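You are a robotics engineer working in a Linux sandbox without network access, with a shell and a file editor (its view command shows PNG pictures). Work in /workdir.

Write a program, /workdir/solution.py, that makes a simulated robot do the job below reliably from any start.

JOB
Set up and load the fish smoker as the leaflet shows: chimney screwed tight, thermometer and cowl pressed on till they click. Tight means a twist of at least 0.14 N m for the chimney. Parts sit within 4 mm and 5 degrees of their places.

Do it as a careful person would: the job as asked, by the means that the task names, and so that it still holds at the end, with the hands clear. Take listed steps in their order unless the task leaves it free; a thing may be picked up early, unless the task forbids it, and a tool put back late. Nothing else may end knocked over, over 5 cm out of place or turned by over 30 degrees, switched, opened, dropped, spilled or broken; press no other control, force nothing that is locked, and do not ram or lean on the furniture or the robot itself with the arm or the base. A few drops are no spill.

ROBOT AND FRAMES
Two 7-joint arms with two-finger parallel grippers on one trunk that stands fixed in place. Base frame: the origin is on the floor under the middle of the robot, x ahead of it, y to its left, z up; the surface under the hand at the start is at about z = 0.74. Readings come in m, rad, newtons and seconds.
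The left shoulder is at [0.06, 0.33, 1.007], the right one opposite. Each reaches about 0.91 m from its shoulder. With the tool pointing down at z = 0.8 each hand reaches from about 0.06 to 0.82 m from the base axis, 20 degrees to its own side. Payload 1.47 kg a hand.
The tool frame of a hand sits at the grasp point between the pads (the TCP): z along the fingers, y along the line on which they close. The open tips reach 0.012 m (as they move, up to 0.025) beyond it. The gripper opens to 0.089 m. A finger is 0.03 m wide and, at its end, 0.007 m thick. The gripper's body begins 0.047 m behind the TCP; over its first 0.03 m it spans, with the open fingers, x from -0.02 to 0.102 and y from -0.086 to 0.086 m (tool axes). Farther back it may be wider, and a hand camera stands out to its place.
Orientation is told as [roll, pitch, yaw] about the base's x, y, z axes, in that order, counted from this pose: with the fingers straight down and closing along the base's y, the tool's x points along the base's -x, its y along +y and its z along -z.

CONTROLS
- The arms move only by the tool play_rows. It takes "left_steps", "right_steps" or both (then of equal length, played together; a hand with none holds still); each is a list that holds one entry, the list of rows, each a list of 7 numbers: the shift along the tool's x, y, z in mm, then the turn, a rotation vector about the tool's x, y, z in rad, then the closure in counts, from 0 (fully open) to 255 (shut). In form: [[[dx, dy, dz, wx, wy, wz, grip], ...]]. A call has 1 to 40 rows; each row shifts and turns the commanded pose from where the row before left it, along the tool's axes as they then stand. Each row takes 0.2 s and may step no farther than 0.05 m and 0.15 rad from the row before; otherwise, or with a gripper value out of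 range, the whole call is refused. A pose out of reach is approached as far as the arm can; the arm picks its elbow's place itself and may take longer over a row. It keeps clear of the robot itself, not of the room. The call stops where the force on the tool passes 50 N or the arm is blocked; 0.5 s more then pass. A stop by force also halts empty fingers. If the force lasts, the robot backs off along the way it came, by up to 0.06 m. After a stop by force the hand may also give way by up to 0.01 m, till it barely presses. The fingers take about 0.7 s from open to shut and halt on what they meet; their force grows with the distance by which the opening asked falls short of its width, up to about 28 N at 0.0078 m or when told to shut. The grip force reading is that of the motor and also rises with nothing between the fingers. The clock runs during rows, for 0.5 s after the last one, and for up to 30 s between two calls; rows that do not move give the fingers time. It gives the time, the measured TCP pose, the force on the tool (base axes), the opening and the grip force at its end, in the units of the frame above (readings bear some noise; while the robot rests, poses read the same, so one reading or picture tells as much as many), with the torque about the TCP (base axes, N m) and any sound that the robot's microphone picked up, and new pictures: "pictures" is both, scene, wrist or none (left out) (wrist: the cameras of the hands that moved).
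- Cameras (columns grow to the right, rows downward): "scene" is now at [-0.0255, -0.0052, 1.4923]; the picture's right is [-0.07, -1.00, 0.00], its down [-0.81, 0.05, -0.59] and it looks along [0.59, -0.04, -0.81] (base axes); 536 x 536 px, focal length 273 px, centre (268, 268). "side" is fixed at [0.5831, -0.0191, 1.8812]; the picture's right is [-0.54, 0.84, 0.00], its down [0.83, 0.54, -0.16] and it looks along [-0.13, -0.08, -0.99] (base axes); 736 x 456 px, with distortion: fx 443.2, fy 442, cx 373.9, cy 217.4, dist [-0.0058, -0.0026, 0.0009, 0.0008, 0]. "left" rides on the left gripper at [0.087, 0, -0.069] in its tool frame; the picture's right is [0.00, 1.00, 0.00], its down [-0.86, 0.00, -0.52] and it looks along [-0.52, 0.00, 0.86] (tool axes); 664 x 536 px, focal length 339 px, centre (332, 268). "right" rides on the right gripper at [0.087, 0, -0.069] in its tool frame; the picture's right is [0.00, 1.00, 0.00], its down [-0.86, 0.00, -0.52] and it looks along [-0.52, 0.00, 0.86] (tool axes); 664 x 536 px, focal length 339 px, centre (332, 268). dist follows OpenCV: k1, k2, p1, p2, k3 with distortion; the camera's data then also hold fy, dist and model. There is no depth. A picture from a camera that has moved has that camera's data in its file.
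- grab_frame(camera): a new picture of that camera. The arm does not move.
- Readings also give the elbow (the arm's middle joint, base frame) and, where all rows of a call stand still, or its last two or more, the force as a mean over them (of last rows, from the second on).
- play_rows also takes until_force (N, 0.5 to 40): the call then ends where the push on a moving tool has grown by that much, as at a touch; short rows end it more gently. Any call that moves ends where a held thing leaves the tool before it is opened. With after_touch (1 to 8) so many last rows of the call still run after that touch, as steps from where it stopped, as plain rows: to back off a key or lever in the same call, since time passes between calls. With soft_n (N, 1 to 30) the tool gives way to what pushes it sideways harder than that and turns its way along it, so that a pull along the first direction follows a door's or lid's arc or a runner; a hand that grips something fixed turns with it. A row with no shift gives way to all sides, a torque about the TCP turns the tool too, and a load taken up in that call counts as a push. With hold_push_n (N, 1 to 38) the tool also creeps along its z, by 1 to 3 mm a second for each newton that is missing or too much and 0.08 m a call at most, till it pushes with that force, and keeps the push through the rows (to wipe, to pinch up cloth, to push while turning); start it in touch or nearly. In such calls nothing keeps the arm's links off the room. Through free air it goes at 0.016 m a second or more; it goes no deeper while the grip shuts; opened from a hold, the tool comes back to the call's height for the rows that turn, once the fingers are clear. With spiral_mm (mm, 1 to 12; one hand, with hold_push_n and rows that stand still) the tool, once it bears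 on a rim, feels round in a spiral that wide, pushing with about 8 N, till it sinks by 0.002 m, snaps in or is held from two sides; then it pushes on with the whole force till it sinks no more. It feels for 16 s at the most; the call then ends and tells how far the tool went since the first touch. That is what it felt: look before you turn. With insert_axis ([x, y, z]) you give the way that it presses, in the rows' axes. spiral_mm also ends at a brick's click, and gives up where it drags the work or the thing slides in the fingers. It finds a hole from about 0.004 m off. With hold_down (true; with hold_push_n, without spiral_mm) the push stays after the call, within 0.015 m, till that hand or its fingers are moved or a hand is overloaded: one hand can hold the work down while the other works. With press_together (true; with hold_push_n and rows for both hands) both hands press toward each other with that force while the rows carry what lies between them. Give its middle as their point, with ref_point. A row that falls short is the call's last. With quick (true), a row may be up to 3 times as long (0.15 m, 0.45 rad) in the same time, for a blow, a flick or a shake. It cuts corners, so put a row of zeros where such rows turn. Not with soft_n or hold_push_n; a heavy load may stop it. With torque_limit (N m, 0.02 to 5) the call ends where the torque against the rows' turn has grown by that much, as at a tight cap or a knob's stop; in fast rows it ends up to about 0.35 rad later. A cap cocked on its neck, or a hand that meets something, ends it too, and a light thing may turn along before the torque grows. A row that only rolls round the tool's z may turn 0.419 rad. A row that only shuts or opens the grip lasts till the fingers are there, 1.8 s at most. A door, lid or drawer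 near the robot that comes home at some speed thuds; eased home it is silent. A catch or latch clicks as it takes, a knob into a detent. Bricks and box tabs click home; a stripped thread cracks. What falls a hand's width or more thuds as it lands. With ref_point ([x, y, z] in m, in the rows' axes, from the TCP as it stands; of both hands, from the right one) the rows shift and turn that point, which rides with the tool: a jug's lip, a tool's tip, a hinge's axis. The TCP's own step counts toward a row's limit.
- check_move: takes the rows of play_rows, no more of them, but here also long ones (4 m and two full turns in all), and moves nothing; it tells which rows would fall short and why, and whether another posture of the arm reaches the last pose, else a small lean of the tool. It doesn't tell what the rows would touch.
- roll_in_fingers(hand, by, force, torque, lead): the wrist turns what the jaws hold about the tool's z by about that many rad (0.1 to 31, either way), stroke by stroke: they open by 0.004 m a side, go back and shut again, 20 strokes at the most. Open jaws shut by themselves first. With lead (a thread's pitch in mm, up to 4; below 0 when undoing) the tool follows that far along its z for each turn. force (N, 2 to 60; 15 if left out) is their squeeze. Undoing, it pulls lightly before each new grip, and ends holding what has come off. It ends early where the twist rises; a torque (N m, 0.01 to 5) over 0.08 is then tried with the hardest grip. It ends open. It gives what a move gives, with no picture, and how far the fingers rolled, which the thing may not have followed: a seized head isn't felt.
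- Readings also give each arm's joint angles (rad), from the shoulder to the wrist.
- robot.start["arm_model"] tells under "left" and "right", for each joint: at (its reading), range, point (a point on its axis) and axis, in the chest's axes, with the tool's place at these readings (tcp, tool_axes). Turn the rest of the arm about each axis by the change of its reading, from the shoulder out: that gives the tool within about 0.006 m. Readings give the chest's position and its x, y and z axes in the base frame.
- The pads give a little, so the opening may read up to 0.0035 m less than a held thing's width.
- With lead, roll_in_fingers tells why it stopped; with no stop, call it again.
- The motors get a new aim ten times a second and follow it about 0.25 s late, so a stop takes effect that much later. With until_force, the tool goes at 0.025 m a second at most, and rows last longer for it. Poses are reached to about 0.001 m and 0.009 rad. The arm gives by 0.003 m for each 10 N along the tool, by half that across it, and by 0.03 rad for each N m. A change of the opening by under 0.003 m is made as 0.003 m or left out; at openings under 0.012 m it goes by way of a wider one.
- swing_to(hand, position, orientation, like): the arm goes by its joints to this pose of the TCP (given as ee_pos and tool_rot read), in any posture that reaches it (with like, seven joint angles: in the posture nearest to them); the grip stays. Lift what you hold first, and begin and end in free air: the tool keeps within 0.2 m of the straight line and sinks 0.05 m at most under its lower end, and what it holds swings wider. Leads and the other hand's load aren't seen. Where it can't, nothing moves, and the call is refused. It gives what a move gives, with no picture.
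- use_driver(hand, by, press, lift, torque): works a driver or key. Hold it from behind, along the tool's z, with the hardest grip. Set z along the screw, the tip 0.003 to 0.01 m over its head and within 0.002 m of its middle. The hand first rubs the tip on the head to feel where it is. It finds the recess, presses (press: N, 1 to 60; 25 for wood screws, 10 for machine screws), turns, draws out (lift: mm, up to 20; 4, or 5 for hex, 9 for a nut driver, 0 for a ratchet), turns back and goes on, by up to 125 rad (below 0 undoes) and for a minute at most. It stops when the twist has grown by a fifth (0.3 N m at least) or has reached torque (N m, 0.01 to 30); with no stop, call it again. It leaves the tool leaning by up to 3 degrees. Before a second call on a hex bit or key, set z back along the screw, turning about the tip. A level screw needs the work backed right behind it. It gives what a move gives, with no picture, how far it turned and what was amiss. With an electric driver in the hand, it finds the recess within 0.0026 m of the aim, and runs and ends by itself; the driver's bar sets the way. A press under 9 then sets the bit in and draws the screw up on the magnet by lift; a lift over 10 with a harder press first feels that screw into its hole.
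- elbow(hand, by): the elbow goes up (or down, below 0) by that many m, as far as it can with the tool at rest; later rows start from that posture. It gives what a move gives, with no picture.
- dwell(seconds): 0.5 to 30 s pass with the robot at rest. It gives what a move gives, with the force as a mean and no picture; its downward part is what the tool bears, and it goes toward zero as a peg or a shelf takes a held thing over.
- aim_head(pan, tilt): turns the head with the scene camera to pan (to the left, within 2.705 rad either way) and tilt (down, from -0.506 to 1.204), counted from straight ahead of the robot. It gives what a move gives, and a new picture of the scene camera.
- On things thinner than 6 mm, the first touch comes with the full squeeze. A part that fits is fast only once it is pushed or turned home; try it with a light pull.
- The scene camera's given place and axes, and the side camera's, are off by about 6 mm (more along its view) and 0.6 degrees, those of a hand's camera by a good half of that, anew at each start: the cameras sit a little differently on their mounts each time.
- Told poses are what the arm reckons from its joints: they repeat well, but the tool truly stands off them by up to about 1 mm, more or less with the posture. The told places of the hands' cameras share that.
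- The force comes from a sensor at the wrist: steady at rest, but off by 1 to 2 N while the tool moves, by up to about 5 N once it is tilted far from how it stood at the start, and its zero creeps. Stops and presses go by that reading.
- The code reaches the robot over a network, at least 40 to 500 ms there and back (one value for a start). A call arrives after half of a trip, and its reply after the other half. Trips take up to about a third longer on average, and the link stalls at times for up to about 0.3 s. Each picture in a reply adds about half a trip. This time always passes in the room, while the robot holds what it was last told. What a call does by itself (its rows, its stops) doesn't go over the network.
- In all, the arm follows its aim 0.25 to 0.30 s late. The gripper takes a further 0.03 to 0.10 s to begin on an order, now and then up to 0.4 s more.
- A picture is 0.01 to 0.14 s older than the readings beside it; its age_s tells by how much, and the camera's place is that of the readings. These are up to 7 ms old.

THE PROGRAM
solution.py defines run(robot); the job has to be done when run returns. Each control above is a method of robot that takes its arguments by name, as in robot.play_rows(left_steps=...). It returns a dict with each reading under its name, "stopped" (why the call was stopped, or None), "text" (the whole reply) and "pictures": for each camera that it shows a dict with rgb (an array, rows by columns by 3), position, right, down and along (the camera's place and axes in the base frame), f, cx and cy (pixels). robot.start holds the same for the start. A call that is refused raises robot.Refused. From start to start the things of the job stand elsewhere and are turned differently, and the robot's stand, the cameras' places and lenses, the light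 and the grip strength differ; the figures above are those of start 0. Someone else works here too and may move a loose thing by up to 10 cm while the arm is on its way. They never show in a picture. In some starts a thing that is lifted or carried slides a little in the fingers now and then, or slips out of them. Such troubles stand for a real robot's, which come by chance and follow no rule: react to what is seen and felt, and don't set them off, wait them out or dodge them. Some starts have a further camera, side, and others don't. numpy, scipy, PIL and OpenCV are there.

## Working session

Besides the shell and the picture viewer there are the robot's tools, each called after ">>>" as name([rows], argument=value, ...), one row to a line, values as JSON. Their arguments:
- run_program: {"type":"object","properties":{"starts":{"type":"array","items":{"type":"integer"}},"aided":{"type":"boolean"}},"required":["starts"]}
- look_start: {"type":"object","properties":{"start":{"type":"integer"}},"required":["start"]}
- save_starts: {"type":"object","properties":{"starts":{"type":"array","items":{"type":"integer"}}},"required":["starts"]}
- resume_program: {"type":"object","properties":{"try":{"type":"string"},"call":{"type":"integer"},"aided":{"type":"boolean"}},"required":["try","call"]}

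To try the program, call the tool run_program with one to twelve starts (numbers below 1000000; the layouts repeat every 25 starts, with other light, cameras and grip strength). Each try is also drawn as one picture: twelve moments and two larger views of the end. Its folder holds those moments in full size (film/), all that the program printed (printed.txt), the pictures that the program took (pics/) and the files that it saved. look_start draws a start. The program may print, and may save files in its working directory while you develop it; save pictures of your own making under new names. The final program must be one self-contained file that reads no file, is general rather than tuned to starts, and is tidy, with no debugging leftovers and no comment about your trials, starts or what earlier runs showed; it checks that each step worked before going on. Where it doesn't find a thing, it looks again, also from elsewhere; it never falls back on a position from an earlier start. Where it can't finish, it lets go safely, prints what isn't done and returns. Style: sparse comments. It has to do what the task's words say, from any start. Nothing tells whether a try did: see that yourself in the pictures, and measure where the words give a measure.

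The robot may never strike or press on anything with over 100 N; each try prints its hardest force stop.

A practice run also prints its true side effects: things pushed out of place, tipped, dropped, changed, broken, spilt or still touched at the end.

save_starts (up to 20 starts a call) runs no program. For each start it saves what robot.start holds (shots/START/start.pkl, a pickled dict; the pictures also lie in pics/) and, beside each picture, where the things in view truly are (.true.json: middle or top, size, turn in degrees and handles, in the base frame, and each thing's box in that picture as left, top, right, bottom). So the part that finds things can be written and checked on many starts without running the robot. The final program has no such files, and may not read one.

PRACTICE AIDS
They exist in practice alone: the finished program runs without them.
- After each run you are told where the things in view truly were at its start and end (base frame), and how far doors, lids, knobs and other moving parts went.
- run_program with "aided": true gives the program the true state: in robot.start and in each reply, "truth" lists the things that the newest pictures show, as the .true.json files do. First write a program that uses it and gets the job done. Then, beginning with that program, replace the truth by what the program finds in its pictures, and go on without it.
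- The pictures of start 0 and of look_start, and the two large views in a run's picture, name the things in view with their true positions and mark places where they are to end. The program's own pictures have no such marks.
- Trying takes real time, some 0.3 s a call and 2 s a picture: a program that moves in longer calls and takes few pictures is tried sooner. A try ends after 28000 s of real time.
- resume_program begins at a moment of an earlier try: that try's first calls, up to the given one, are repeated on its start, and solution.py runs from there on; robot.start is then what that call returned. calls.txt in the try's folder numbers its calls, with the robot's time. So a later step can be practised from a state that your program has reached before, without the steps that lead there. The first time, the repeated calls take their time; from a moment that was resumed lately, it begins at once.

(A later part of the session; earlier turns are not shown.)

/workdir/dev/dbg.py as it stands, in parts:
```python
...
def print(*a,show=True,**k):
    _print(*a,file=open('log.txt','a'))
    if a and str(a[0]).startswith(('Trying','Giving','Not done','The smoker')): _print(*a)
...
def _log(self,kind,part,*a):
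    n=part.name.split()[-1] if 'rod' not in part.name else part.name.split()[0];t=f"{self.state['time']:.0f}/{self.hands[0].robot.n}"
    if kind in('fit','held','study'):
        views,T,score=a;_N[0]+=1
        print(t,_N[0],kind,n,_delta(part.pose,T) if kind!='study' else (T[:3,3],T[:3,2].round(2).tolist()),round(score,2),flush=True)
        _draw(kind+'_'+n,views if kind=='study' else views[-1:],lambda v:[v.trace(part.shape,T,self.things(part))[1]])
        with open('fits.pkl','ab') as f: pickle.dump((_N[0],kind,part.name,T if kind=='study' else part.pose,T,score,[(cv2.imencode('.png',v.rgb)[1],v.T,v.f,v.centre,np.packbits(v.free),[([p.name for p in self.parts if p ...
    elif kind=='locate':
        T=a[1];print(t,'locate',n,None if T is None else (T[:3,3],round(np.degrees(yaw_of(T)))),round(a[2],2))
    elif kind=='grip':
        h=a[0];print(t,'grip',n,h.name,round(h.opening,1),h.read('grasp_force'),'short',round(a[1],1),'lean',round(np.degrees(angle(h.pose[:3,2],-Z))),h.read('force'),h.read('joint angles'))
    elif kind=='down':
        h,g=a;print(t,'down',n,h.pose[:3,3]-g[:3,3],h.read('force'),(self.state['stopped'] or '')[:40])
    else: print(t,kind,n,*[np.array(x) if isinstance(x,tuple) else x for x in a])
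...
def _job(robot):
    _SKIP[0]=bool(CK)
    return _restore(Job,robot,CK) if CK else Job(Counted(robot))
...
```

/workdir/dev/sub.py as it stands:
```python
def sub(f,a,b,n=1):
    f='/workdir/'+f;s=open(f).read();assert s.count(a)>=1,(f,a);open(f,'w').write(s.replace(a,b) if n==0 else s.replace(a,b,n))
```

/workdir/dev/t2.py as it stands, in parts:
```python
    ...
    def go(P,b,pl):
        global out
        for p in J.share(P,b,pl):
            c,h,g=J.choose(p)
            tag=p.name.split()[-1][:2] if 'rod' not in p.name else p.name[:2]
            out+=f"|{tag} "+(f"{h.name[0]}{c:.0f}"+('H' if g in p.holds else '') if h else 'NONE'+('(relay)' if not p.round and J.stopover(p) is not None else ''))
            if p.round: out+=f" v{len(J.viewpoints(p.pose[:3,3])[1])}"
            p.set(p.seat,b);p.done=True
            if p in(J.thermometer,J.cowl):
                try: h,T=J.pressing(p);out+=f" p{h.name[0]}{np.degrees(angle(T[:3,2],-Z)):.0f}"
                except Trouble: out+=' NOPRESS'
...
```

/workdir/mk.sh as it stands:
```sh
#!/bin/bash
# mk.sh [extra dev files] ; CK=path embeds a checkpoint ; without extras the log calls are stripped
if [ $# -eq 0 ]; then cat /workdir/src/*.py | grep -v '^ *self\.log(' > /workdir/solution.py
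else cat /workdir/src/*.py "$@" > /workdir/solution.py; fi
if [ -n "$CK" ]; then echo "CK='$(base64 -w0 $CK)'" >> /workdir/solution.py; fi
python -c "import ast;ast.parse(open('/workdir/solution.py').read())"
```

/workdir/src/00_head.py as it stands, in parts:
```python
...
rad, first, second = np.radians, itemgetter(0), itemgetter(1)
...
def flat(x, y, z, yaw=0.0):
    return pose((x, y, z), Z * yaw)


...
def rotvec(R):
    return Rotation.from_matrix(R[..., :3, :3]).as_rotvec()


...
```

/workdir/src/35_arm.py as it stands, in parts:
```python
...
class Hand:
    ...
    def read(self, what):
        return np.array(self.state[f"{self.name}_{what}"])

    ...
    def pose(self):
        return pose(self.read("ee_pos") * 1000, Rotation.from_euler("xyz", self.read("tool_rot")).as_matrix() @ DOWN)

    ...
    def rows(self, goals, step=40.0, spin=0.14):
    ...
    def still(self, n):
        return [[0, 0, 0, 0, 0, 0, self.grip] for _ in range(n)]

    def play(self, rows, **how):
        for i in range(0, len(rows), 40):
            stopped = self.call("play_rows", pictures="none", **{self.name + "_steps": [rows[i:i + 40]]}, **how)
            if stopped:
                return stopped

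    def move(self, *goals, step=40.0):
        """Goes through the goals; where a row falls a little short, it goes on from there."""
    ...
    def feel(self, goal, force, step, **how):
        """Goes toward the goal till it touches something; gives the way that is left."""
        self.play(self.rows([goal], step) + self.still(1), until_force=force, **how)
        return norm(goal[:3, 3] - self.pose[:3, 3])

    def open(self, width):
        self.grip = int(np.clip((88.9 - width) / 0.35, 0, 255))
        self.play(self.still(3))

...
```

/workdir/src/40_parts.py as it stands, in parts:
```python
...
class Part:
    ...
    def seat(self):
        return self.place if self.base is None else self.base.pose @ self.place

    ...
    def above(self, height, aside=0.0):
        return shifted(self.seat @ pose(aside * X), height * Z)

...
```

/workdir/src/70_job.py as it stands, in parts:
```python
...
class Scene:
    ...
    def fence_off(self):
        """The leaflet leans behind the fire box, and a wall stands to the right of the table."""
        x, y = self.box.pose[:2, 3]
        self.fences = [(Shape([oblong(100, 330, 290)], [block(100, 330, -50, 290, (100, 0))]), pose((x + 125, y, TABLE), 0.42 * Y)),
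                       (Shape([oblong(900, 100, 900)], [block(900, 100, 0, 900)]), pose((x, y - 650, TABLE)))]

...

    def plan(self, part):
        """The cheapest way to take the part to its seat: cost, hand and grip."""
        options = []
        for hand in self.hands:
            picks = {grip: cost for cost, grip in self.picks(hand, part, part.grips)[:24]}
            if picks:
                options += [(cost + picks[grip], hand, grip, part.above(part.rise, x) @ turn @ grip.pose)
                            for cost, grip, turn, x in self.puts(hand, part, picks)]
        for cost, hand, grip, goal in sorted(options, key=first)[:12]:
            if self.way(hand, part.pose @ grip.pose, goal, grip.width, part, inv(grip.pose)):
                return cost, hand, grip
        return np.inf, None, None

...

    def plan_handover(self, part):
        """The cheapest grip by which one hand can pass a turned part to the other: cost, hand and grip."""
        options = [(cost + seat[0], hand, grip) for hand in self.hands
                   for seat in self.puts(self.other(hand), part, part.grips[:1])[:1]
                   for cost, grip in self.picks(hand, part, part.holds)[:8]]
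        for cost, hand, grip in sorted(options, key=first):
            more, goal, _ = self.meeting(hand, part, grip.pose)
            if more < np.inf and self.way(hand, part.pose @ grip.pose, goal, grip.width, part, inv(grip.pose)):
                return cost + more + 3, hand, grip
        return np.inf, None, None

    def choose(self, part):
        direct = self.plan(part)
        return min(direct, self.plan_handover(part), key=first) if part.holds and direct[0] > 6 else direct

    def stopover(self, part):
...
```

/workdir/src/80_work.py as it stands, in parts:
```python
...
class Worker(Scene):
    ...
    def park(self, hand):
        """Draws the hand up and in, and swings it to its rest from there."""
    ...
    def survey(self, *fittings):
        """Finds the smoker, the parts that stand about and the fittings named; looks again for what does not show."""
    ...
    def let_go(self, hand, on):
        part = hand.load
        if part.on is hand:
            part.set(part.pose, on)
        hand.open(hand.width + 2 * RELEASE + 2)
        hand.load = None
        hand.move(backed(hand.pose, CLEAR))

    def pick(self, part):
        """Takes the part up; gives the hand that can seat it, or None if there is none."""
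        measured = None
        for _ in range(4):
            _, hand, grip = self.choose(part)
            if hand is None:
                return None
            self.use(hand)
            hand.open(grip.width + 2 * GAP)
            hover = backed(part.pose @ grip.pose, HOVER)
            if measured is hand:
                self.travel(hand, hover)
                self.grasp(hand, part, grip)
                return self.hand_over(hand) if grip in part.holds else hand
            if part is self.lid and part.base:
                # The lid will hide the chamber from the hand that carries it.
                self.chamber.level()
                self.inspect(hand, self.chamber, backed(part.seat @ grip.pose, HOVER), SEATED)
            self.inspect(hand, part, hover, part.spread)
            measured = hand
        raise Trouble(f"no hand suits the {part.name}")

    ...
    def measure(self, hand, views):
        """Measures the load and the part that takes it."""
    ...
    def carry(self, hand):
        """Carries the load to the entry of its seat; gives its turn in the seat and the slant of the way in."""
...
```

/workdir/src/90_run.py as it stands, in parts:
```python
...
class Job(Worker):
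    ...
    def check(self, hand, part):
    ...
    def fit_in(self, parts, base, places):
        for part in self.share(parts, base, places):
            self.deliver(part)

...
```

View /tmp/m.png

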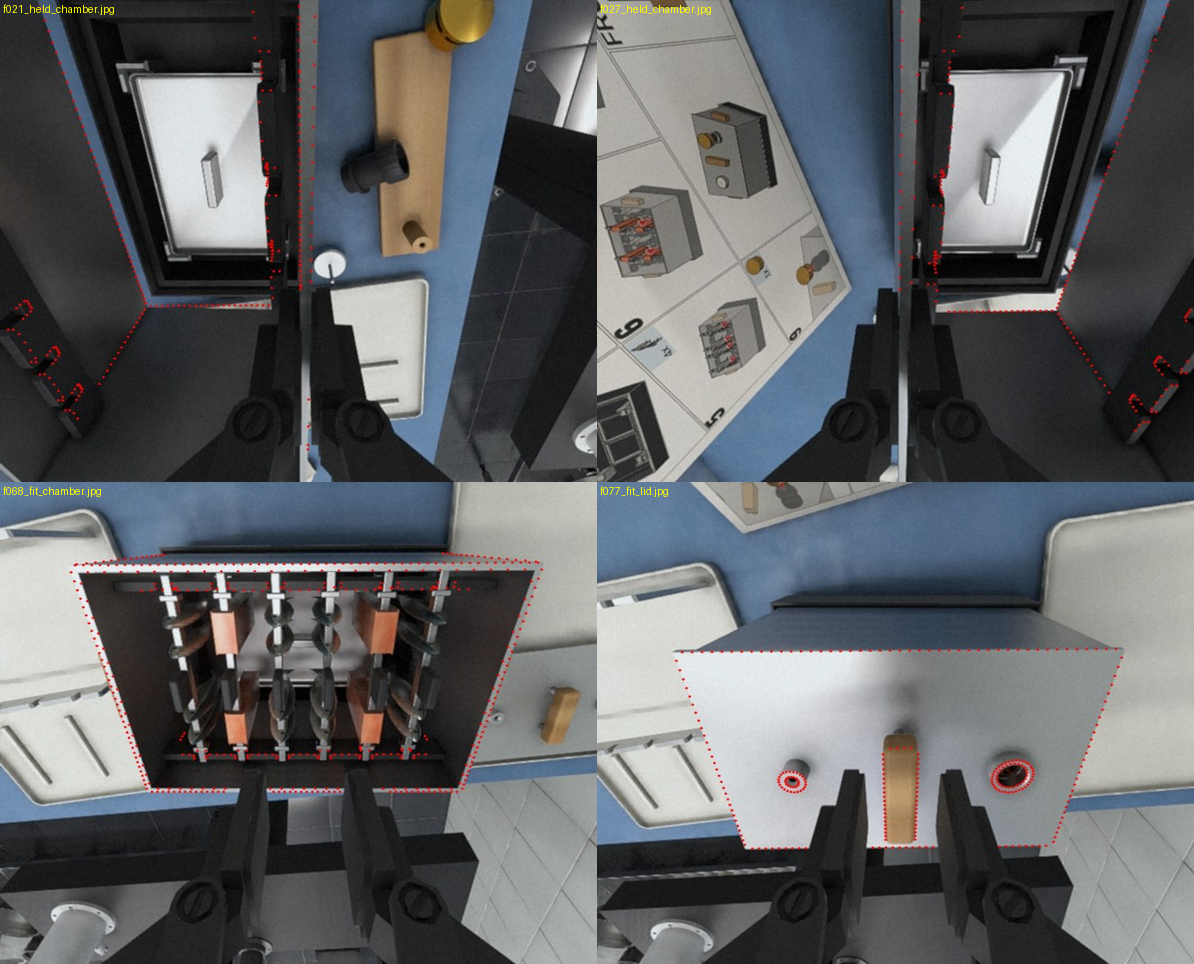

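```bash
cd /workdir; python - <<'E'
exec(open('/workdir/dev/sub.py').read())
sub('dev/dbg.py',"h.pose[:3,3]-g[:3,3],h.read('force')","h.pose[:3,3]-g[:3,3],np.degrees(rotvec(h.pose@inv(g))).round(2).tolist(),h.read('force')")
sub('dev/dbg.py','a[2]>60','a[2]>100')
sub('src/70_job.py','''    def plan(self, part):
        """The cheapest way to take the part to its seat: cost, hand and grip."""
        options = []
        for hand in self.hands:
''','''    def plan(self, part, hands=()):
        """The cheapest way to take the part to its seat: cost, hand and grip."""
        options = []
        for hand in hands or self.hands:
''')
sub('src/70_job.py','''    def plan_handover(self, part):''','''    def plan_handover(self, part, hands):''')
sub('src/70_job.py','''for hand in self.hands
                   for seat in''','''for hand in hands
                   for seat in''')
sub('src/70_job.py','''    def choose(self, part):
        direct = self.plan(part)
        return min(direct, self.plan_handover(part), key=first) if part.holds and direct[0] > 6 else direct
''','''    def choose(self, part, hands):
        direct = self.plan(part, hands)
        return min(direct, self.plan_handover(part, hands), key=first) if part.holds and direct[0] > 6 else direct
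''')
sub('src/80_work.py','''            _, hand, grip = self.choose(part)
            if hand is None:
''','''            cost, hand, grip = self.choose(part, self.hands)
            if measured not in (None, hand):
                _, hand, grip = min((cost + 3, hand, grip), self.choose(part, [measured]), key=first)
            if hand is None:
''')
sub('dev/t2.py','J.choose(p)','J.choose(p,J.hands)')
E
cat > dev/e3.py <<'E'
def run(robot):
    J=_job(robot);J.survey();J.fence_off()
    J.fit_in([J.chamber],J.box,[flat(0,0,45)])
    p=J.lid;p.base,p.place=J.chamber,flat(0,0,130,np.pi*(J.chamber.pose[:2,0]@(0.3,1)>0))
    h=J.pick(p);turn,slant=J.carry(h);J.measure(h,[]);h.move(p.above(p.near)@turn@inv(p.local),step=20);J.measure(h,[])
    at=lambda x,y,z,a:p.seat@flat(x,y,z,rad(a))@turn@inv(p.local)
    def rep(tag,o):
        D=inv(p.seat)@p.pose;print(tag,o,D[:3,3],np.degrees(rotvec(D)).round(2).tolist(),h.read('force'),h.read('wrist_torque').round(2).tolist())
    for o in [(0,0,0),(0,.7,0),(0,-.7,0),(0,1.4,0),(0,-1.4,0),(1,0,0),(-1,0,0),(2,0,0),(-2,0,0),(0,0,.5),(0,0,-.5),(0,0,1),(0,0,-1)]:
        h.move(at(o[0],o[1],9,o[2]));rep('   up',o);h.feel(at(o[0],o[1],-6,o[2]),6,1.2);rep('down',o)
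    J.measure(h,[])
    t=np.linspace(0,1,30)
    for o in [(0,2,0),(2,0,0),(0,0,1),(-1.5,-1.5,-.7),(1.5,-1.5,1)]:
        h.move(at(o[0],o[1],9,o[2]));h.feel(at(o[0],o[1],-6,o[2]),6,1.2);rep('down',o)
        env=np.sin(np.pi*t)**.5
        h.play(h.rows([at(o[0]+2.5*e*np.sin(2*np.pi*3*s),o[1]+2.5*e*np.cos(2*np.pi*3*s),-1.5,o[2]+1.2*e*np.sin(2*np.pi*2*s)) for s,e in zip(t,env)])+h.still(2));rep('  wiggled',o)
        h.move(at(o[0],o[1],9,o[2]));J.measure(h,[])
    h.move(at(0,0,9,0));h.feel(at(0,0,-6,0),6,1.2);J.let_go(h,J.chamber);J.check(h,p);J.park(h)
E
./mk.sh dev/dbg.py dev/e3.py
```

```text
(no output)
```

>>> run_program(starts=[52,68,63], aided=true)

```text
start 52: the program ran to its end; ended at 241 s after 136 calls; force stops 0; side effects: none; picture: runs/027_start52/film.png
truly, at the start (base frame, m): fire box middle [0.605, -0.196, 0.767], turned -96.0 degrees; drip plate middle [0.471, 0.18, 0.765], turned -105.0 degrees; smoke chamber middle [0.65, -0.477, 0.811], turned -89.0 degrees; wood chip pan middle [0.446, 0.018, 0.755], turned -87.0 degrees; wood chip pan middle [0.531, 0.039, 0.755], turned 97.0 degrees; sprat rod middle [0.642, 0.212, 0.81], turned -87.0 degrees; salmon rod middle [0.651, 0.049, 0.814], turned -87.0 degrees; sprat rod middle [0.644, 0.171, 0.81], turned -87.0 degrees; sprat rod middle [0.647, 0.131, 0.81], turned -87.0 degrees; salmon rod middle [0.654, 0.008, 0.814], turned -87.0 degrees; sprat rod middle [0.649, 0.09, 0.81], turned -87.0 degrees; smoker lid middle [0.478, -0.48, 0.764], turned -89.0 degrees; thermometer middle [0.517, -0.075, 0.762], turned -173.0 degrees; chimney middle [0.472, -0.18, 0.763], turned 112.0 degrees; chimney cowl middle [0.41, -0.285, 0.761], turned -20.0 degrees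; rod stand middle [0.563, 0.105, 0.792], turned -87.0 degrees
truly, at the end (base frame, m): fire box middle [0.605, -0.196, 0.767], turned -96.0 degrees; drip plate middle [0.471, 0.18, 0.765], turned -105.0 degrees; smoke chamber middle [0.605, -0.197, 0.852], turned -96.0 degrees; wood chip pan middle [0.446, 0.018, 0.755], turned -87.0 degrees; wood chip pan middle [0.531, 0.039, 0.755], turned 97.0 degrees; sprat rod middle [0.642, 0.212, 0.81], turned -87.0 degrees; salmon rod middle [0.651, 0.049, 0.814], turned -87.0 degrees; sprat rod middle [0.644, 0.171, 0.81], turned -87.0 degrees; sprat rod middle [0.647, 0.131, 0.81], turned -87.0 degrees; salmon rod middle [0.654, 0.008, 0.814], turned -87.0 degrees; sprat rod middle [0.649, 0.09, 0.81], turned -87.0 degrees; smoker lid middle [0.605, -0.196, 0.938], turned -96.0 degrees; thermometer middle [0.517, -0.075, 0.762], turned -173.0 degrees; chimney middle [0.472, -0.18, 0.763], turned 112.0 degrees; chimney cowl middle [0.41, -0.285, 0.761], turned -20.0 degrees; smoker tray middle [0.563, -0.478, 0.746], turned -89.0 degrees

start 68: the program ran to its end; ended at 283 s after 134 calls; force stops 0; side effects: none; picture: runs/027_start68/film.png
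truly, at the start (base frame, m): fire box middle [0.689, -0.184, 0.767], turned -93.0 degrees; drip plate middle [0.526, 0.152, 0.765], turned 2.0 degrees; smoke chamber middle [0.731, -0.515, 0.811], turned -91.0 degrees; wood chip pan middle [0.517, 0.032, 0.755], turned -88.0 degrees; wood chip pan middle [0.599, 0.034, 0.755], turned -88.0 degrees; sprat rod middle [0.719, 0.219, 0.81], turned -88.0 degrees; salmon rod middle [0.723, 0.056, 0.814], turned -88.0 degrees; sprat rod middle [0.72, 0.178, 0.81], turned -88.0 degrees; sprat rod middle [0.721, 0.137, 0.81], turned -88.0 degrees; salmon rod middle [0.724, 0.015, 0.814], turned -88.0 degrees; sprat rod middle [0.722, 0.097, 0.81], turned -88.0 degrees; smoker lid middle [0.559, -0.512, 0.764], turned -91.0 degrees; thermometer middle [0.504, -0.045, 0.769], turned 173.0 degrees; chimney middle [0.464, -0.164, 0.757], turned -40.0 degrees; chimney cowl middle [0.531, -0.302, 0.762], turned -22.0 degrees; fittings holder middle [0.532, -0.189, 0.763], turned -91.0 degrees
truly, at the end (base frame, m): fire box middle [0.689, -0.184, 0.767], turned -93.0 degrees; drip plate middle [0.526, 0.152, 0.765], turned 2.0 degrees; smoke chamber middle [0.689, -0.183, 0.852], turned -93.0 degrees; wood chip pan middle [0.517, 0.032, 0.755], turned -88.0 degrees; wood chip pan middle [0.599, 0.034, 0.755], turned -88.0 degrees; sprat rod middle [0.719, 0.219, 0.81], turned -88.0 degrees; salmon rod middle [0.723, 0.056, 0.814], turned -88.0 degrees; sprat rod middle [0.72, 0.178, 0.81], turned -88.0 degrees; sprat rod middle [0.721, 0.137, 0.81], turned -88.0 degrees; salmon rod middle [0.724, 0.015, 0.814], turned -88.0 degrees; sprat rod middle [0.722, 0.097, 0.81], turned -88.0 degrees; smoker lid middle [0.69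, -0.184, 0.938], turned -93.0 degrees; thermometer middle [0.504, -0.045, 0.769], turned 173.0 degrees; chimney middle [0.464, -0.164, 0.757], turned -40.0 degrees; chimney cowl middle [0.531, -0.302, 0.762], turned -22.0 degrees

start 63: the program ran to its end; ended at 269 s after 138 calls; force stops 0; side effects: none; picture: runs/027_start63/film.png
truly, at the start (base frame, m): fire box middle [0.623, -0.04, 0.767], turned -90.0 degrees; drip plate middle [0.466, 0.329, 0.766], turned 86.0 degrees; smoke chamber middle [0.7, -0.349, 0.811], turned -81.0 degrees; wood chip pan middle [0.483, 0.165, 0.755], turned -89.0 degrees; wood chip pan middle [0.565, 0.167, 0.755], turned -89.0 degrees; sprat rod middle [0.686, 0.352, 0.81], turned -89.0 degrees; salmon rod middle [0.69, 0.188, 0.814], turned -89.0 degrees; sprat rod middle [0.687, 0.311, 0.81], turned -89.0 degrees; sprat rod middle [0.688, 0.27, 0.81], turned -89.0 degrees; salmon rod middle [0.691, 0.147, 0.814], turned -89.0 degrees; sprat rod middle [0.689, 0.229, 0.81], turned -89.0 degrees; smoker lid middle [0.53, -0.378, 0.764], turned -81.0 degrees; thermometer middle [0.476, 0.087, 0.759], turned -94.0 degrees; chimney middle [0.482, -0.048, 0.769], turned 6.0 degrees; chimney cowl middle [0.471, -0.124, 0.766], turned 7.0 degrees; fittings holder middle [0.462, -0.054, 0.763], turned -93.0 degrees
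truly, at the end (base frame, m): fire box middle [0.623, -0.04, 0.767], turned -90.0 degrees; drip plate middle [0.466, 0.329, 0.766], turned 86.0 degrees; smoke chamber middle [0.623, -0.04, 0.852], turned -90.0 degrees; wood chip pan middle [0.483, 0.165, 0.755], turned -89.0 degrees; wood chip pan middle [0.565, 0.167, 0.755], turned -89.0 degrees; sprat rod middle [0.686, 0.352, 0.81], turned -89.0 degrees; salmon rod middle [0.69, 0.188, 0.814], turned -89.0 degrees; sprat rod middle [0.687, 0.311, 0.81], turned -89.0 degrees; sprat rod middle [0.688, 0.27, 0.81], turned -89.0 degrees; salmon rod middle [0.691, 0.147, 0.814], turned -89.0 degrees; sprat rod middle [0.689, 0.229, 0.81], turned -89.0 degrees; smoker lid middle [0.624, -0.041, 0.935], turned -90.0 degrees; thermometer middle [0.476, 0.087, 0.759], turned -94.0 degrees; chimney middle [0.482, -0.048, 0.769], turned 6.0 degrees; chimney cowl middle [0.471, -0.124, 0.766], turned 7.0 degrees
```

```bash
cd /workdir; for s in 52 68 63; do grep -v "locate\|sag\|   up" runs/027_start$s/log.txt | cut -c1-150; echo; done
```

```text
62/34 1 fit chamber [ 0.3  4.   2.   0.7  0.4 -0.3] 0.53
71/39 grip chamber right 2.9 25.2 short 0.7 lean 1 [-0.7 -1.   0.1] [-0.4  0.3  0.1  1.9 -0.   0.9  1.3]
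76/42 2 held chamber [-1.5  1.1 -7.2  0.5  0.6  0. ] 0.38
76/42 3 fit box [ 0.   3.6 -0.3  0.   0.3 -0.2] 0.69
78/44 4 held chamber [ 1.9  0.2 -1.5  0.2 -0.7 -0.3] 0.34
78/44 5 fit box [-0.1  0.1 -0.5  0.3  0.4  0. ] 0.65
83/46 down chamber [ 0.6  0.2 -5.4] [0.07, -0.49, -0.03] [ 1.4 -0.4 -5.3] 
88/51 6 fit chamber [ 0.8 -2.1  4.5 -0.6 -0.1 -0. ] 0.45
88/51 misfit chamber [0.6 0.2] set()
97/57 7 fit chamber [ 0.9 -2.  -1.1 -0.3  0.3 -0. ] 0.5
104/62 8 fit lid [ 2.9  1.9  1.   0.5  0.3 -0.1] 0.63
112/67 grip lid right 18.1 28.0 short -0.5 lean 0 [ 0.8 -0.5  0.1] [-0.5  0.2  0.1  2.3 -0.1  0.6 -0.3]
118/70 9 held lid [-0.   0.   0.2 -0.2  0.1 -0.2] 0.44
119/72 10 held lid [ 0.  -0.  -0.1 -0.1  0.  -0. ] 0.44
down (0, 0, 0) [-0.1  0.6  4.9] [0.18, -0.05, -0.29] [ 0.1 -0.4 -2.4] [0.07, -0.06, 0.0]
down (0, 0.7, 0) [0.3 0.2 2.7] [0.46, -0.05, -0.11] [ 0.2 -0.3 -0.7] [0.0, 0.07, -0.01]
down (0, -0.7, 0) [ 0.2 -0.8  0.4] [-0.45, -0.17, -0.12] [-0.1  0.1 -2.6] [-0.12, 0.14, -0.03]
down (0, 1.4, 0) [0.2 1.4 2.7] [0.98, -0.05, -0.11] [ 0.5  0.1 -2.3] [0.14, -0.11, -0.04]
down (0, -1.4, 0) [-1.  -1.9  3. ] [-0.63, 0.52, -0.0] [ 0.4 -0.4 -1.4] [0.3, 0.17, 0.0]
down (1, 0, 0) [ 0.8 -0.6 -0. ] [-0.17, -0.17, -0.0] [-0.5 -0.3 -1.9] [-0.1, -0.08, -0.06]
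down (-1, 0, 0) [-0.8  0.9  5.1] [0.23, 0.01, 0.12] [-0.1  0.1 -2.1] [-0.02, 0.0, -0.04]
down (2, 0, 0) [ 2.6 -0.4  3. ] [0.12, -0.57, -0.0] [-0.6 -0.5 -1.9] [-0.1, -0.06, -0.04]
down (-2, 0, 0) [-2.6  0.6  3. ] [0.06, 0.64, 0.01] [ 0.3  0.1 -2.2] [0.16, -0.11, -0.02]
down (0, 0, 0.5) [-0.6  0.3  5. ] [0.12, -0.34, 0.51] [ 0.3 -0.3 -2.1] [0.17, 0.02, 0.03]
down (0, 0, -0.5) [1.1 0.5 0.2] [-0.05, -0.16, -0.4] [-0.1  0.2 -2.3] [-0.08, -0.04, 0.0]
down (0, 0, 1) [-0.3 -0.   5.2] [0.06, -0.17, 1.09] [ 0.4 -0.1 -2.2] [0.1, 0.08, -0.02]
down (0, 0, -1) [-0.1  0.1  5.1] [-0.05, -0.04, -1.37] [-0.7  0.  -1.9] [-0.2, -0.1, -0.05]
166/99 11 held lid [-0.  -0.   0.1 -0.1  0.1 -0. ] 0.46
down (0, 2, 0) [-0.1  2.5  4.3] [0.39, 0.02, 0.1] [ 0.1 -0.1 -2. ] [-0.15, -0.01, -0.04]
  wiggled (0, 2, 0) [ 0.9  0.7 -0.3] [-0.52, 0.01, 0.09] [-0.6  0.  -0.3] [-0.08, -0.13, -0.04]
178/104 12 held lid [-0.   0.2  0.7  0.5  0.  -0. ] 0.45
down (2, 0, 0) [ 2.3 -0.1  3. ] [0.08, -0.46, 0.07] [ 0.4 -0.2 -0.9] [-0.27, 0.02, 0.08]
  wiggled (2, 0, 0) [ 1.4 -0.2 -0.1] [0.24, 0.57, 0.07] [0.2 1.1 3. ] [-0.25, 0.2, -0.03]
190/109 13 held lid [ 0.2  0.1  0.3 -0.5 -0.2 -0.3] 0.46
down (0, 0, 1) [-0.   0.2  5.2] [0.08, 0.19, 0.79] [ 0.1 -0.4 -1.9] [0.04, 0.11, 0.01]
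  wiggled (0, 0, 1) [ 0.  -0.4 -0.2] [-0.43, -0.05, 0.73] [ 1.5 -0.5  0.4] [0.12, 0.21, -0.26]
202/114 14 held lid [ 0.1  0.3  0.4  0.2  0.2 -0.2] 0.47
down (-1.5, -1.5, -0.7) [-1.3 -1.6  5.1] [-0.32, 0.11, -0.73] [ 0.3 -0.1 -2.1] [0.1, 0.03, -0.03]
  wiggled (-1.5, -1.5, -0.7) [-2.3 -0.4  2.1] [0.37, 0.63, -1.01] [-1.3 -1.9  6.4] [0.24, 0.1, -0.03]
214/120 15 held lid [-0.1 -0.   0.6 -0.4  0.5  0.2] 0.47
down (1.5, -1.5, 1) [ 1.5 -1.9  5.1] [-0.29, 0.26, 1.21] [ 0.5 -0.3 -0.9] [0.01, 0.26, 0.03]
  wiggled (1.5, -1.5, 1) [ 1.2 -0.5  0.1] [0.35, 0.04, 0.47] [ 2.2  1.2 -0.7] [0.29, 0.06, -0.29]
228/127 16 held lid [ 0.2 -0.2  0.3 -0.6 -0.3 -0.2] 0.48
236/134 17 fit lid [ 0.4 -0.6 -2.3  2.  -0.2  0.6] 0.62
236/134 misfit lid [2.8 1.9] set()

72/34 1 fit chamber [-2.6 -1.4  1.9 -0.1  0.2 -0.1] 0.43
83/39 grip chamber right 2.7 25.2 short 0.9 lean 0 [1.2 0.4 0.1] [-0.   0.6 -0.4  1.4  0.3  1.1 -2. ]
88/42 2 held chamber [-1.   2.4 -2.6  1.1  0.4 -0.2] 0.43
88/42 3 fit box [ 3.1  2.2 -2.4  0.  -0.4 -0.1] 0.57
91/44 4 held chamber [ 0.6  0.8  0.5  0.4 -0.2  0.1] 0.39
91/44 5 fit box [-0.1 -0.4 -1.9 -0.2 -0.2  0.1] 0.56
97/46 down chamber [-0.  -0.  -0.3] [0.06, -0.19, -0.31] [ 0.2  0.5 -4.5] stopped in row 16 (right hand): the forc
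103/51 6 fit chamber [ 0.1  0.1 -0.1  0.1  0.4  0.1] 0.37
103/51 misfit chamber [0.4 0.4] set()
114/57 7 fit chamber [ 2.7  1.3 -1.6  0.4 -0.3 -0. ] 0.45
122/62 8 fit lid [ 1.5  1.3  1.4  0.5 -0.1  0.1] 0.61
132/67 grip lid right 18.0 27.7 short -0.1 lean 1 [-0.4  0.6  1.1] [ 0.2  0.5 -0.6  2.   0.4  0.8 -0.6]
138/70 9 held lid [-0.   0.2  0.4  0.2  0.1 -0.2] 0.47
141/72 10 held lid [ 0.1  0.  -0.   0.1  0.   0.1] 0.43
down (0, 0, 0) [ 0.3 -0.1  0.1] [0.06, -0.09, -0.1] [ 0.6  0.7 -1.5] [-0.12, 0.26, 0.01]
down (0, 0.7, 0) [-0.   0.6  0.3] [0.0, -0.21, 0.3] [-1.2 -0.5 -0.8] [0.01, -0.24, -0.05]
down (0, -0.7, 0) [ 0.4 -1.6  3.9] [-0.4, 0.14, -0.22] [ 0.5  0.4 -1.1] [-0.28, 0.23, 0.01]
down (0, 1.4, 0) [-0.4  2.   4.5] [0.58, -0.15, 0.19] [ 0.   0.5 -1.8] [-0.07, -0.06, 0.06]
down (0, -1.4, 0) [ 0.4 -1.9  3.4] [-0.4, 0.03, -0.39] [ 0.   0.2 -2.6] [-0.07, 0.09, -0.01]
down (1, 0, 0) [0.5 1.4 0.6] [0.52, -0.09, 0.13] [-0.4  0.1 -2.5] [-0.03, -0.14, 0.02]
down (-1, 0, 0) [-0.9  0.6  0.3] [0.18, -0.09, 0.02] [ 0.7  0.3 -1.6] [-0.15, -0.18, 0.09]
down (2, 0, 0) [ 2.8 -0.1  2.5] [0.29, -0.72, 0.02] [-0.1  0.4 -2.2] [-0.28, -0.13, 0.03]
down (-2, 0, 0) [-2.7  0.9  2.9] [0.0, 0.71, 0.01] [-0.1 -0.4 -1.7] [0.15, -0.11, -0.02]
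down (0, 0, 0.5) [0.2 0.  0.1] [-0.11, -0.32, 0.48] [-0.7  1.  -0.8] [-0.26, -0.18, 0.01]
down (0, 0, -0.5) [-0.  -0.3 -0.1] [0.12, 0.02, -0.27] [ 0.4  0.5 -1.3] [0.01, 0.15, 0.02]
down (0, 0, 1) [-0.2  1.2  3.9] [0.52, -0.15, 0.65] [-0.2 -0.2 -1.4] [-0.13, -0.17, -0.02]
down (0, 0, -1) [ 0.1 -0.6  4.7] [-0.22, -0.08, -0.96] [ 0.1  0.5 -2.2] [0.03, -0.1, -0.01]
198/99 11 held lid [-0.   0.1  0.3  0.3  0.1  0.1] 0.42
down (0, 2, 0) [-0.4  3.4  4.3] [0.66, -0.04, 0.08] [-0.1 -0.4 -1.6] [0.08, -0.12, 0.0]
  wiggled (0, 2, 0) [ 0.5 -0.3 -0.4] [-0.66, -0.15, -0.21] [0.2 0.8 0.1] [0.12, 0.29, -0.06]
211/104 12 held lid [-0.   0.2  0.6  0.5  0.1 -0.1] 0.43
down (2, 0, 0) [ 2.5 -0.7  2.8] [0.18, -0.67, 0.03] [ 0.7  0.1 -3.1] [-0.06, -0.02, 0.07]
  wiggled (2, 0, 0) [ 0.6 -0.  -0.3] [0.0, 0.48, 0.01] [ 0.8  0.2 -1.6] [-0.27, -0.13, 0.08]
225/109 13 held lid [ 0.2 -0.1  0.4  0.  -0.3 -0. ] 0.42
down (0, 0, 1) [-0.5  0.3  5.2] [0.12, -0.2, 0.86] [ 0.1  0.6 -2.1] [-0.24, -0.08, 0.06]
  wiggled (0, 0, 1) [ 0.4 -0.7 -0. ] [-0.11, -0.14, 0.86] [ 0.   0.8 -1. ] [-0.16, -0.18, 0.07]
238/114 14 held lid [-0.   0.1  0.4  0.2  0.1 -0.1] 0.42
down (-1.5, -1.5, -0.7) [-1.3 -1.   5.3] [0.05, -0.12, -0.86] [-0.1  0.1 -2.5] [0.01, -0.07, -0.01]
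  wiggled (-1.5, -1.5, -0.7) [-1.3 -0.9 -0.4] [0.28, -0.13, -0.74] [ 0.2 -0.3  0.2] [-0.12, 0.06, 0.13]
252/119 15 held lid [-0.  -0.2  0.6 -0.2  0.1  0.2] 0.4
down (1.5, -1.5, 1) [ 1.5 -1.   5. ] [0.02, -0.07, 1.42] [-0.4 -0.1 -1.6] [0.09, 0.04, 0.07]
  wiggled (1.5, -1.5, 1) [ 1.5 -1.8  2.2] [-0.04, -0.52, 0.22] [-1.8 -0.3  5.7] [-0.33, 0.16, -0.18]
266/125 16 held lid [ 0.   0.2  0.4  0.2 -0.1 -0.2] 0.42
277/132 17 fit lid [-0.2  0.3 -2.2  1.7  0.2  0.1] 0.6
277/132 misfit lid [3. 2.] set()

68/35 1 fit chamber [ 2.2  2.8 -0.7  0.3 -0.5 -0. ] 0.56
78/40 grip chamber right 2.8 25.7 short -0.8 lean 0 [-0.1  0.   0.2] [ 0.1  0.4 -0.2  1.7  0.1  1.  -1.8]
83/43 2 held chamber [ 0.1  2.  -2.3  0.9 -0.   0. ] 0.52
83/43 3 fit box [ 0.  -3.  -0.2 -0.1  0.5  0. ] 0.7
86/45 4 held chamber [ 0.4  0.4  0.4  0.2 -0.1  0. ] 0.51
86/45 5 fit box [ 0.2 -0.1 -0.4 -0.   0.6  0.1] 0.69
92/47 down chamber [-0.  -0.  -0.6] [-0.34, 0.01, -0.17] [ 0.   0.1 -3.9] stopped in row 17 (right hand): the forc
97/52 6 fit chamber [ 0.4 -0.4  0.3 -0.2 -0.  -0. ] 0.51
97/52 misfit chamber [0.8 0.4] set()
107/58 7 fit chamber [-1.6 -1.1 -0.4 -0.4  0.  -0. ] 0.59
115/63 8 fit lid [-1.4 -2.2 -0.3  0.   0.3  0. ] 0.69
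124/68 grip lid right 18.0 27.6 short -0.5 lean 0 [0.2 0.2 0.2] [ 0.3  0.3 -0.4  2.2  0.2  0.6 -0.4]
130/71 9 held lid [ 0.1 -0.4  0.1  0.1 -0.1 -0. ] 0.58
132/73 10 held lid [ 0.  -0.4 -0.3  0.   0.1 -0.2] 0.6
down (0, 0, 0) [-0.8  0.3 -0. ] [0.02, 0.07, -0.24] [ 0.1  0.1 -0.8] [-0.08, 0.17, -0.01]
down (0, 0.7, 0) [0.1 0.8 4. ] [0.53, 0.08, 0.23] [-0.2 -0.3 -1. ] [0.01, -0.09, -0.01]
down (0, -0.7, 0) [-0.1 -0.6  0.1] [-0.16, -0.04, -0.24] [ 0.7  0.3 -2.1] [0.1, 0.13, -0.06]
down (0, 1.4, 0) [0.3 2.1 4.3] [0.25, 0.08, 0.23] [ 1.7  0.5 -1.4] [-0.18, -0.12, 0.04]
down (0, -1.4, 0) [ 0.2 -2.   4.7] [-0.27, 0.08, -0.12] [-0.5  0.1 -2.1] [-0.07, 0.16, -0.02]
down (1, 0, 0) [1.5 0.1 2.4] [0.25, -0.67, -0.12] [ 1.   0.  -3.1] [0.01, 0.06, -0.01]
down (-1, 0, 0) [-2.4  0.5  2.5] [0.01, 0.88, 0.29] [ 0.6 -0.1 -1.4] [0.27, -0.09, -0.12]
down (2, 0, 0) [ 3.4 -0.2  2.7] [0.02, -0.73, -0.05] [ 0.   0.2 -1.8] [-0.22, -0.11, -0.03]
down (-2, 0, 0) [-2.6  0.7  2.7] [0.01, 0.76, 0.06] [-0.2 -0.4 -0.7] [0.25, -0.03, 0.04]
down (0, 0, 0.5) [ 0.4 -0.3  1.2] [-0.5, 0.08, 0.46] [ 0.5  0.3 -3.3] [-0.05, 0.06, -0.02]
down (0, 0, -0.5) [ 0.3 -0.6  4.7] [0.02, -0.04, -0.64] [ 0.   0.  -2.2] [0.09, -0.06, -0.05]
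down (0, 0, 1) [-0.2  1.1  4.6] [0.42, -0.31, 1.26] [ 0.8  0.8 -1.3] [-0.26, 0.23, -0.06]
down (0, 0, -1) [ 0.1 -0.2  4.8] [-0.04, 0.13, -1.04] [ 0.4  0.7 -1.5] [-0.2, 0.02, -0.05]
184/100 11 held lid [ 0.1 -0.1  0.  -0.1 -0.1 -0. ] 0.61
down (0, 2, 0) [-0.3  2.6  4.2] [0.37, -0.03, -0.15] [-0.4  0.3 -0.5] [-0.16, -0.1, -0.02]
  wiggled (0, 2, 0) [-0.4  1.4  2.2] [-0.44, 0.09, -0.26] [0.5 0.4 4.4] [0.05, 0.1, -0.22]
198/106 12 held lid [ 0.1  0.2  0.5  0.7 -0.2  0.1] 0.55
down (2, 0, 0) [ 1.4 -0.3  1.6] [-0.39, -0.16, 0.07] [ 1.   2.  -2.4] [-0.14, 0.17, 0.11]
  wiggled (2, 0, 0) [ 1.4 -0.6 -0. ] [0.3, -0.11, -0.05] [ 0.7  4.2 -0.3] [-0.22, 0.0, 0.19]
213/112 13 held lid [-0.1 -0.3 -0.  -0.4  0.4 -0. ] 0.6
down (0, 0, 1) [-0.4 -0.1  5. ] [0.2, 0.24, 0.89] [ 0.5  0.2 -1.3] [-0.07, 0.05, 0.03]
  wiggled (0, 0, 1) [-0.2 -0.6 -0.1] [-0.19, -0.1, 1.01] [-0.1  0.4  1.3] [0.13, 0.45, 0.04]
225/117 14 held lid [-0.   0.   0.2  0.1  0.1 -0. ] 0.63
down (-1.5, -1.5, -0.7) [-1.9 -1.3  5. ] [-0.05, 0.06, -0.53] [ 0.1  0.4 -2.5] [0.0, -0.05, -0.02]
  wiggled (-1.5, -1.5, -0.7) [-1.8 -0.8  2. ] [0.35, 0.57, -1.1] [-0.6 -0.7  5.1] [0.36, 0.05, 0.07]
239/123 15 held lid [-0.1 -0.1  0.4 -0.3  0.4  0.1] 0.6
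down (1.5, -1.5, 1) [ 1.5 -1.   4.8] [-0.04, 0.06, 1.14] [ 0.7  0.5 -1.7] [0.0, 0.05, -0.04]
  wiggled (1.5, -1.5, 1) [ 1.7 -1.4  2.3] [0.37, -0.23, 0.63] [2.9 1.8 3.1] [-0.23, -0.41, -0.24]
253/129 16 held lid [ 0.4  0.1  0.3 -0.2 -0.8 -0.2] 0.61
263/136 17 fit lid [-0.3  0.1  0.   0.1  0.2  0.3] 0.69
263/136 misfit lid [0.5 0.3] set()
```

```bash
cd /workdir; grep -n "thermo" runs/024_start74/log.txt | cut -c1-170; for s in 50 29 37; do grep "thermo" runs/023_start$s/printed.txt | cut -c1-170; echo; done; grep "thermo" runs/024_start63/log.txt | cut -c1-170
```

```text
130:711/344 70 study thermometer (array([480.5,  95.3, 752.6]), [-0.7, -0.54, 0.47]) 0.68
147:895/383 80 fit thermometer [-2.9 -1.  -1.9 -3.3  5.   0. ] 0.71
148:905/388 grip thermometer left 37.6 26.1 short 0.1 lean 26 [-0.1 -0.2  1.2] [ 0.6  0.4  0.1  2.2 -0.9  0.7 -1.2]
149:910/390 81 held thermometer [  3.5   1.1   1.1   3.1 -10.    0.7] 0.57
151:912/392 83 held thermometer [ 2.   0.9 -0.5  2.2 -5.9 -0.2] 0.56
153:918/394 down thermometer [ 0.  -0.  28.8] [-0.1 -0.5  0.9] stopped in row 13 (left hand): the force
154:919/396 85 held thermometer [-1.4 -0.2 -1.  -0.3  3.6  0.3] 0.62
156:925/398 down thermometer [ 0.7  0.  27.9] [-0.1 -0.2  1.2] stopped in row 13 (left hand): the force
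157:926/400 87 held thermometer [-0.2  0.  -0.1  0.1  0.6  0.1] 0.6
159:932/402 down thermometer [ 0.4 -0.  27.8] [-0.1 -0.7  1.1] stopped in row 13 (left hand): the force
160:933/404 89 held thermometer [ 0.   0.1  0.1  0.3 -0.1  0.3] 0.6
162:939/406 down thermometer [ 0.7 -0.3 28. ] [-0.5 -0.4  1.3] stopped in row 13 (left hand): the force
163:940/408 91 held thermometer [-0.   0.1 -0.   0.3  0.1  0.2] 0.6
165:946/410 down thermometer [-0.2 -0.  27.9] [ 0.  -0.4  1. ] stopped in row 14 (left hand): the force
166:947/412 93 held thermometer [-0.   0.1  0.   0.2  0.1  0.2] 0.61
168:953/414 down thermometer [-0.   0.4 26. ] [-0.4 -0.6 -0.6] stopped in row 13 (left hand): the force
169:Trying again: the thermometer does not go down into its place.
173:1054/443 95 study thermometer (array([482.1,  92.8, 752.1]), [-0.73, -0.49, 0.48]) 0.66
175:1078/451 97 fit thermometer [ 0.   0.2  0.2 -0.7 -1.1  0. ] 0.62
176:1089/456 grip thermometer left 37.6 26.1 short -0.0 lean 32 [-0.5  0.2  1.4] [ 0.5  0.4  0.2  2.3 -1.1  0.7 -1. ]
177:1094/458 98 held thermometer [ 1.2  0.1 -1.9  0.4 -3.8 -0.4] 0.6
179:1096/460 100 held thermometer [ 1.1  0.6 -2.   0.8 -2.  -0.7] 0.55
181:1102/462 down thermometer [ 0.6  0.7 27.7] [-0.4  0.2  1.3] stopped in row 14 (left hand): the force
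182:1103/464 102 held thermometer [-0.9 -1.   0.8 -3.2  2.3 -2.5] 0.57
184:1109/466 down thermometer [-0.4  0.1 28.3] [-0.5 -0.3  1.2] stopped in row 14 (left hand): the force
185:1110/468 104 held thermometer [-0.3 -0.  -0.1 -0.   0.8  0.2] 0.56
187:1118/470 down thermometer [-0.4 -0.  16.4] [-0.6  0.4  1.1] stopped in row 23 (left hand): the force
188:1134/475 down thermometer [-1.1 -0.1  2.1] [-0.9  0.4  1.5] stopped in row 37 (left hand): the force
189:1140/480 106 fit thermometer [ 0.3  0.3  1.3  0.3 -1.   0. ] 0.63
190:1140/480 misfit thermometer [1.4 1. ] {'snap'}
632/303 69 study thermometer (array([459.6,  35.2, 766.5]), [0.0, 0.37, -0.93]) 0.59
662/312 70 study thermometer (array([391.2,  76.8, 756.6]), [-0.93, -0.02, 0.37]) 0.38
681/318 71 study thermometer (array([ 361.1, -279.5,  760.4]), [-0.04, 0.11, -0.99]) 0.31
911/380 77 study thermometer (array([459. ,  35.1, 768.8]), [0.02, 0.35, -0.94]) 0.59
931/386 78 study thermometer (array([460.4,  34.5, 765.9]), [-0.04, 0.44, -0.9]) 0.56
954/392 79 study thermometer (array([ 656.6, -284.9,  754.6]), [0.01, 0.85, 0.52]) 0.38
982/398 80 study thermometer (array([389.7,  78.3, 755.7]), [-0.94, -0.02, 0.35]) 0.31
1180/454 92 fit thermometer [-0.7 -1.6  1.9  0.1  0.1  0. ] 0.4
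Trying again: the fingers met something at the thermometer.
1269/481 93 study thermometer (array([459.8,  35.1, 768.4]), [0.02, 0.36, -0.93]) 0.6
1323/496 95 fit thermometer [-0.6 -0.5  1.1 -0.   0.4  0. ] 0.43
1334/501 grip thermometer right 4.1 25.4 lean 41 [ 1.4 -0.1 -1.2] [ 0.6  0.9  0.6  1.5 -1.   1.5 -0.4]
1340/503 96 held thermometer [-0.9 -2.4  1.8 -0.5  1.2 -2.1] 0.46
1348/507 97 fit thermometer [ 0.2 -0.8 -0.7 -0.  -0.1 -0. ] 0.7
1354/510 grip thermometer left 37.7 28.3 lean 41 [-0.1 -1.2  0.3] [ 0.5  0.6  0.1  1.4  0.5  1.6 -2.1]
1370/516 98 held thermometer [ 0.4 -0.3 -0.6 -0.7 -0.4  0. ] 0.55
1372/518 100 held thermometer [ 0.2  0.  -0.1  0.2 -0.3 -0. ] 0.57
1380/520 down thermometer [-0.2 -0.2 10.6] [ 0.  -1.2  0.5] stopped in row 28 (left hand): the force
1394/525 down thermometer [1.1 0.2 1.9] [-0.5 -0.2  0.6] stopped in row 36 (left hand): the force
1400/530 102 fit thermometer [-1.2  0.4  1.2  0.8  1.9 -0. ] 0.69
1400/530 misfit thermometer [1.7 2.1] {'snap'}

598/295 68 study thermometer (array([392.6,  39.4, 761.6]), [-0.0, -0.01, 1.0]) 0.72
800/348 78 fit thermometer [ 0.7 -0.2  1.  -0.5 -0.1 -0. ] 0.57
817/354 grip thermometer left 37.7 27.5 lean 0 [-0.2  1.1 -0.7] [-1.3 -0.5  2.   2.3  0.7  0.7 -0.3]
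822/356 79 held thermometer [-0.6  0.2 -1.2 -0.4  0.1 -0. ] 0.48
824/358 81 held thermometer [ 0.7 -0.5  1.5  0.3  0.8  0. ] 0.51
831/360 down thermometer [-0.1  0.1 12.1] [ 0.8  1.  -0.2] stopped in row 27 (left hand): the force
845/365 down thermometer [1.4 0.1 1.7] [-0.4  1.6 -0.6] stopped in row 34 (left hand): the force
850/370 83 fit thermometer [ 0.6 -0.3 -0.3 -0.2 -0.1  0. ] 0.62
850/370 misfit thermometer [0.7 0.2] {'snap'}

555/291 67 study thermometer (array([348.9, -35.1, 756.7]), [0.03, -0.66, 0.75]) 0.65
775/348 78 fit thermometer [-1.6 -0.1 -3.2 -5.2 -3.4 -0. ] 0.65
785/353 grip thermometer left 37.3 26.4 lean 26 [ 0.3  0.8 -0.9] [ 0.8  0.5  0.3  1.9 -0.6  1.1  0.4]
789/355 79 held thermometer [-0.4  1.2  3.2  4.4  0.3 -4.1] 0.58
791/357 81 held thermometer [ 0.2  0.1  0.1  0.4 -0.6 -0.8] 0.51
799/359 down thermometer [ 0.3  0.4 12.6] [0.3 0.1 1.5] stopped in row 28 (left hand): the force
822/366 down thermometer [2.3 0.4 2.6] [-1.6 -0.3  2. ] stopped in row 35 (right hand): the forc
826/371 83 fit thermometer [ 0.5 -1.2  0.8 -0.8  0.5  0. ] 0.56
826/371 misfit thermometer [1.5 0.9] {'snap'}

652/305 71 study thermometer (array([475.7,  87.4, 757.1]), [1.0, -0.05, -0.04]) 0.54
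996/401 86 fit thermometer [-1.  -0.6  1.  -0.1  1.7  0. ] 0.5
1013/406 grip thermometer right 3.7 24.8 short 2.1 lean 15 [0.  0.1 1.5] [ 0.9  0.8 -0.1  1.4 -0.1  1.2  0.9]
1019/408 87 held thermometer [-2.8  0.7 -1.2 -0.5 -1.5 -0.1] 0.7
1028/412 88 fit thermometer [ 0.1 -0.4  0.2  0.5 -0.1 -0. ] 0.61
1035/415 grip thermometer left 38.1 27.2 short 0.1 lean 47 [1.5 2.3 1.8] [0.3 0.1 0.3 2.2 1.  1.  1.5]
1046/420 89 held thermometer [ 0.2 -0.1 -1.5 -0.3 -1.5 -0. ] 0.5
1048/422 91 held thermometer [ 0.4 -0.2  1.2 -0.   1.3 -0.1] 0.55
1057/424 down thermometer [ 0.4  0.  12.2] [ 0.6 -0.1  0. ] stopped in row 27 (left hand): the force
1073/429 down thermometer [1.1 0.3 2. ] [-0.4  0.2  0.7] stopped in row 38 (left hand): the force
1079/434 93 fit thermometer [-0.4 -0.1  0.3 -0.3  1.2 -0. ] 0.72
1079/434 misfit thermometer [0.5 1.2] {'snap'}
```

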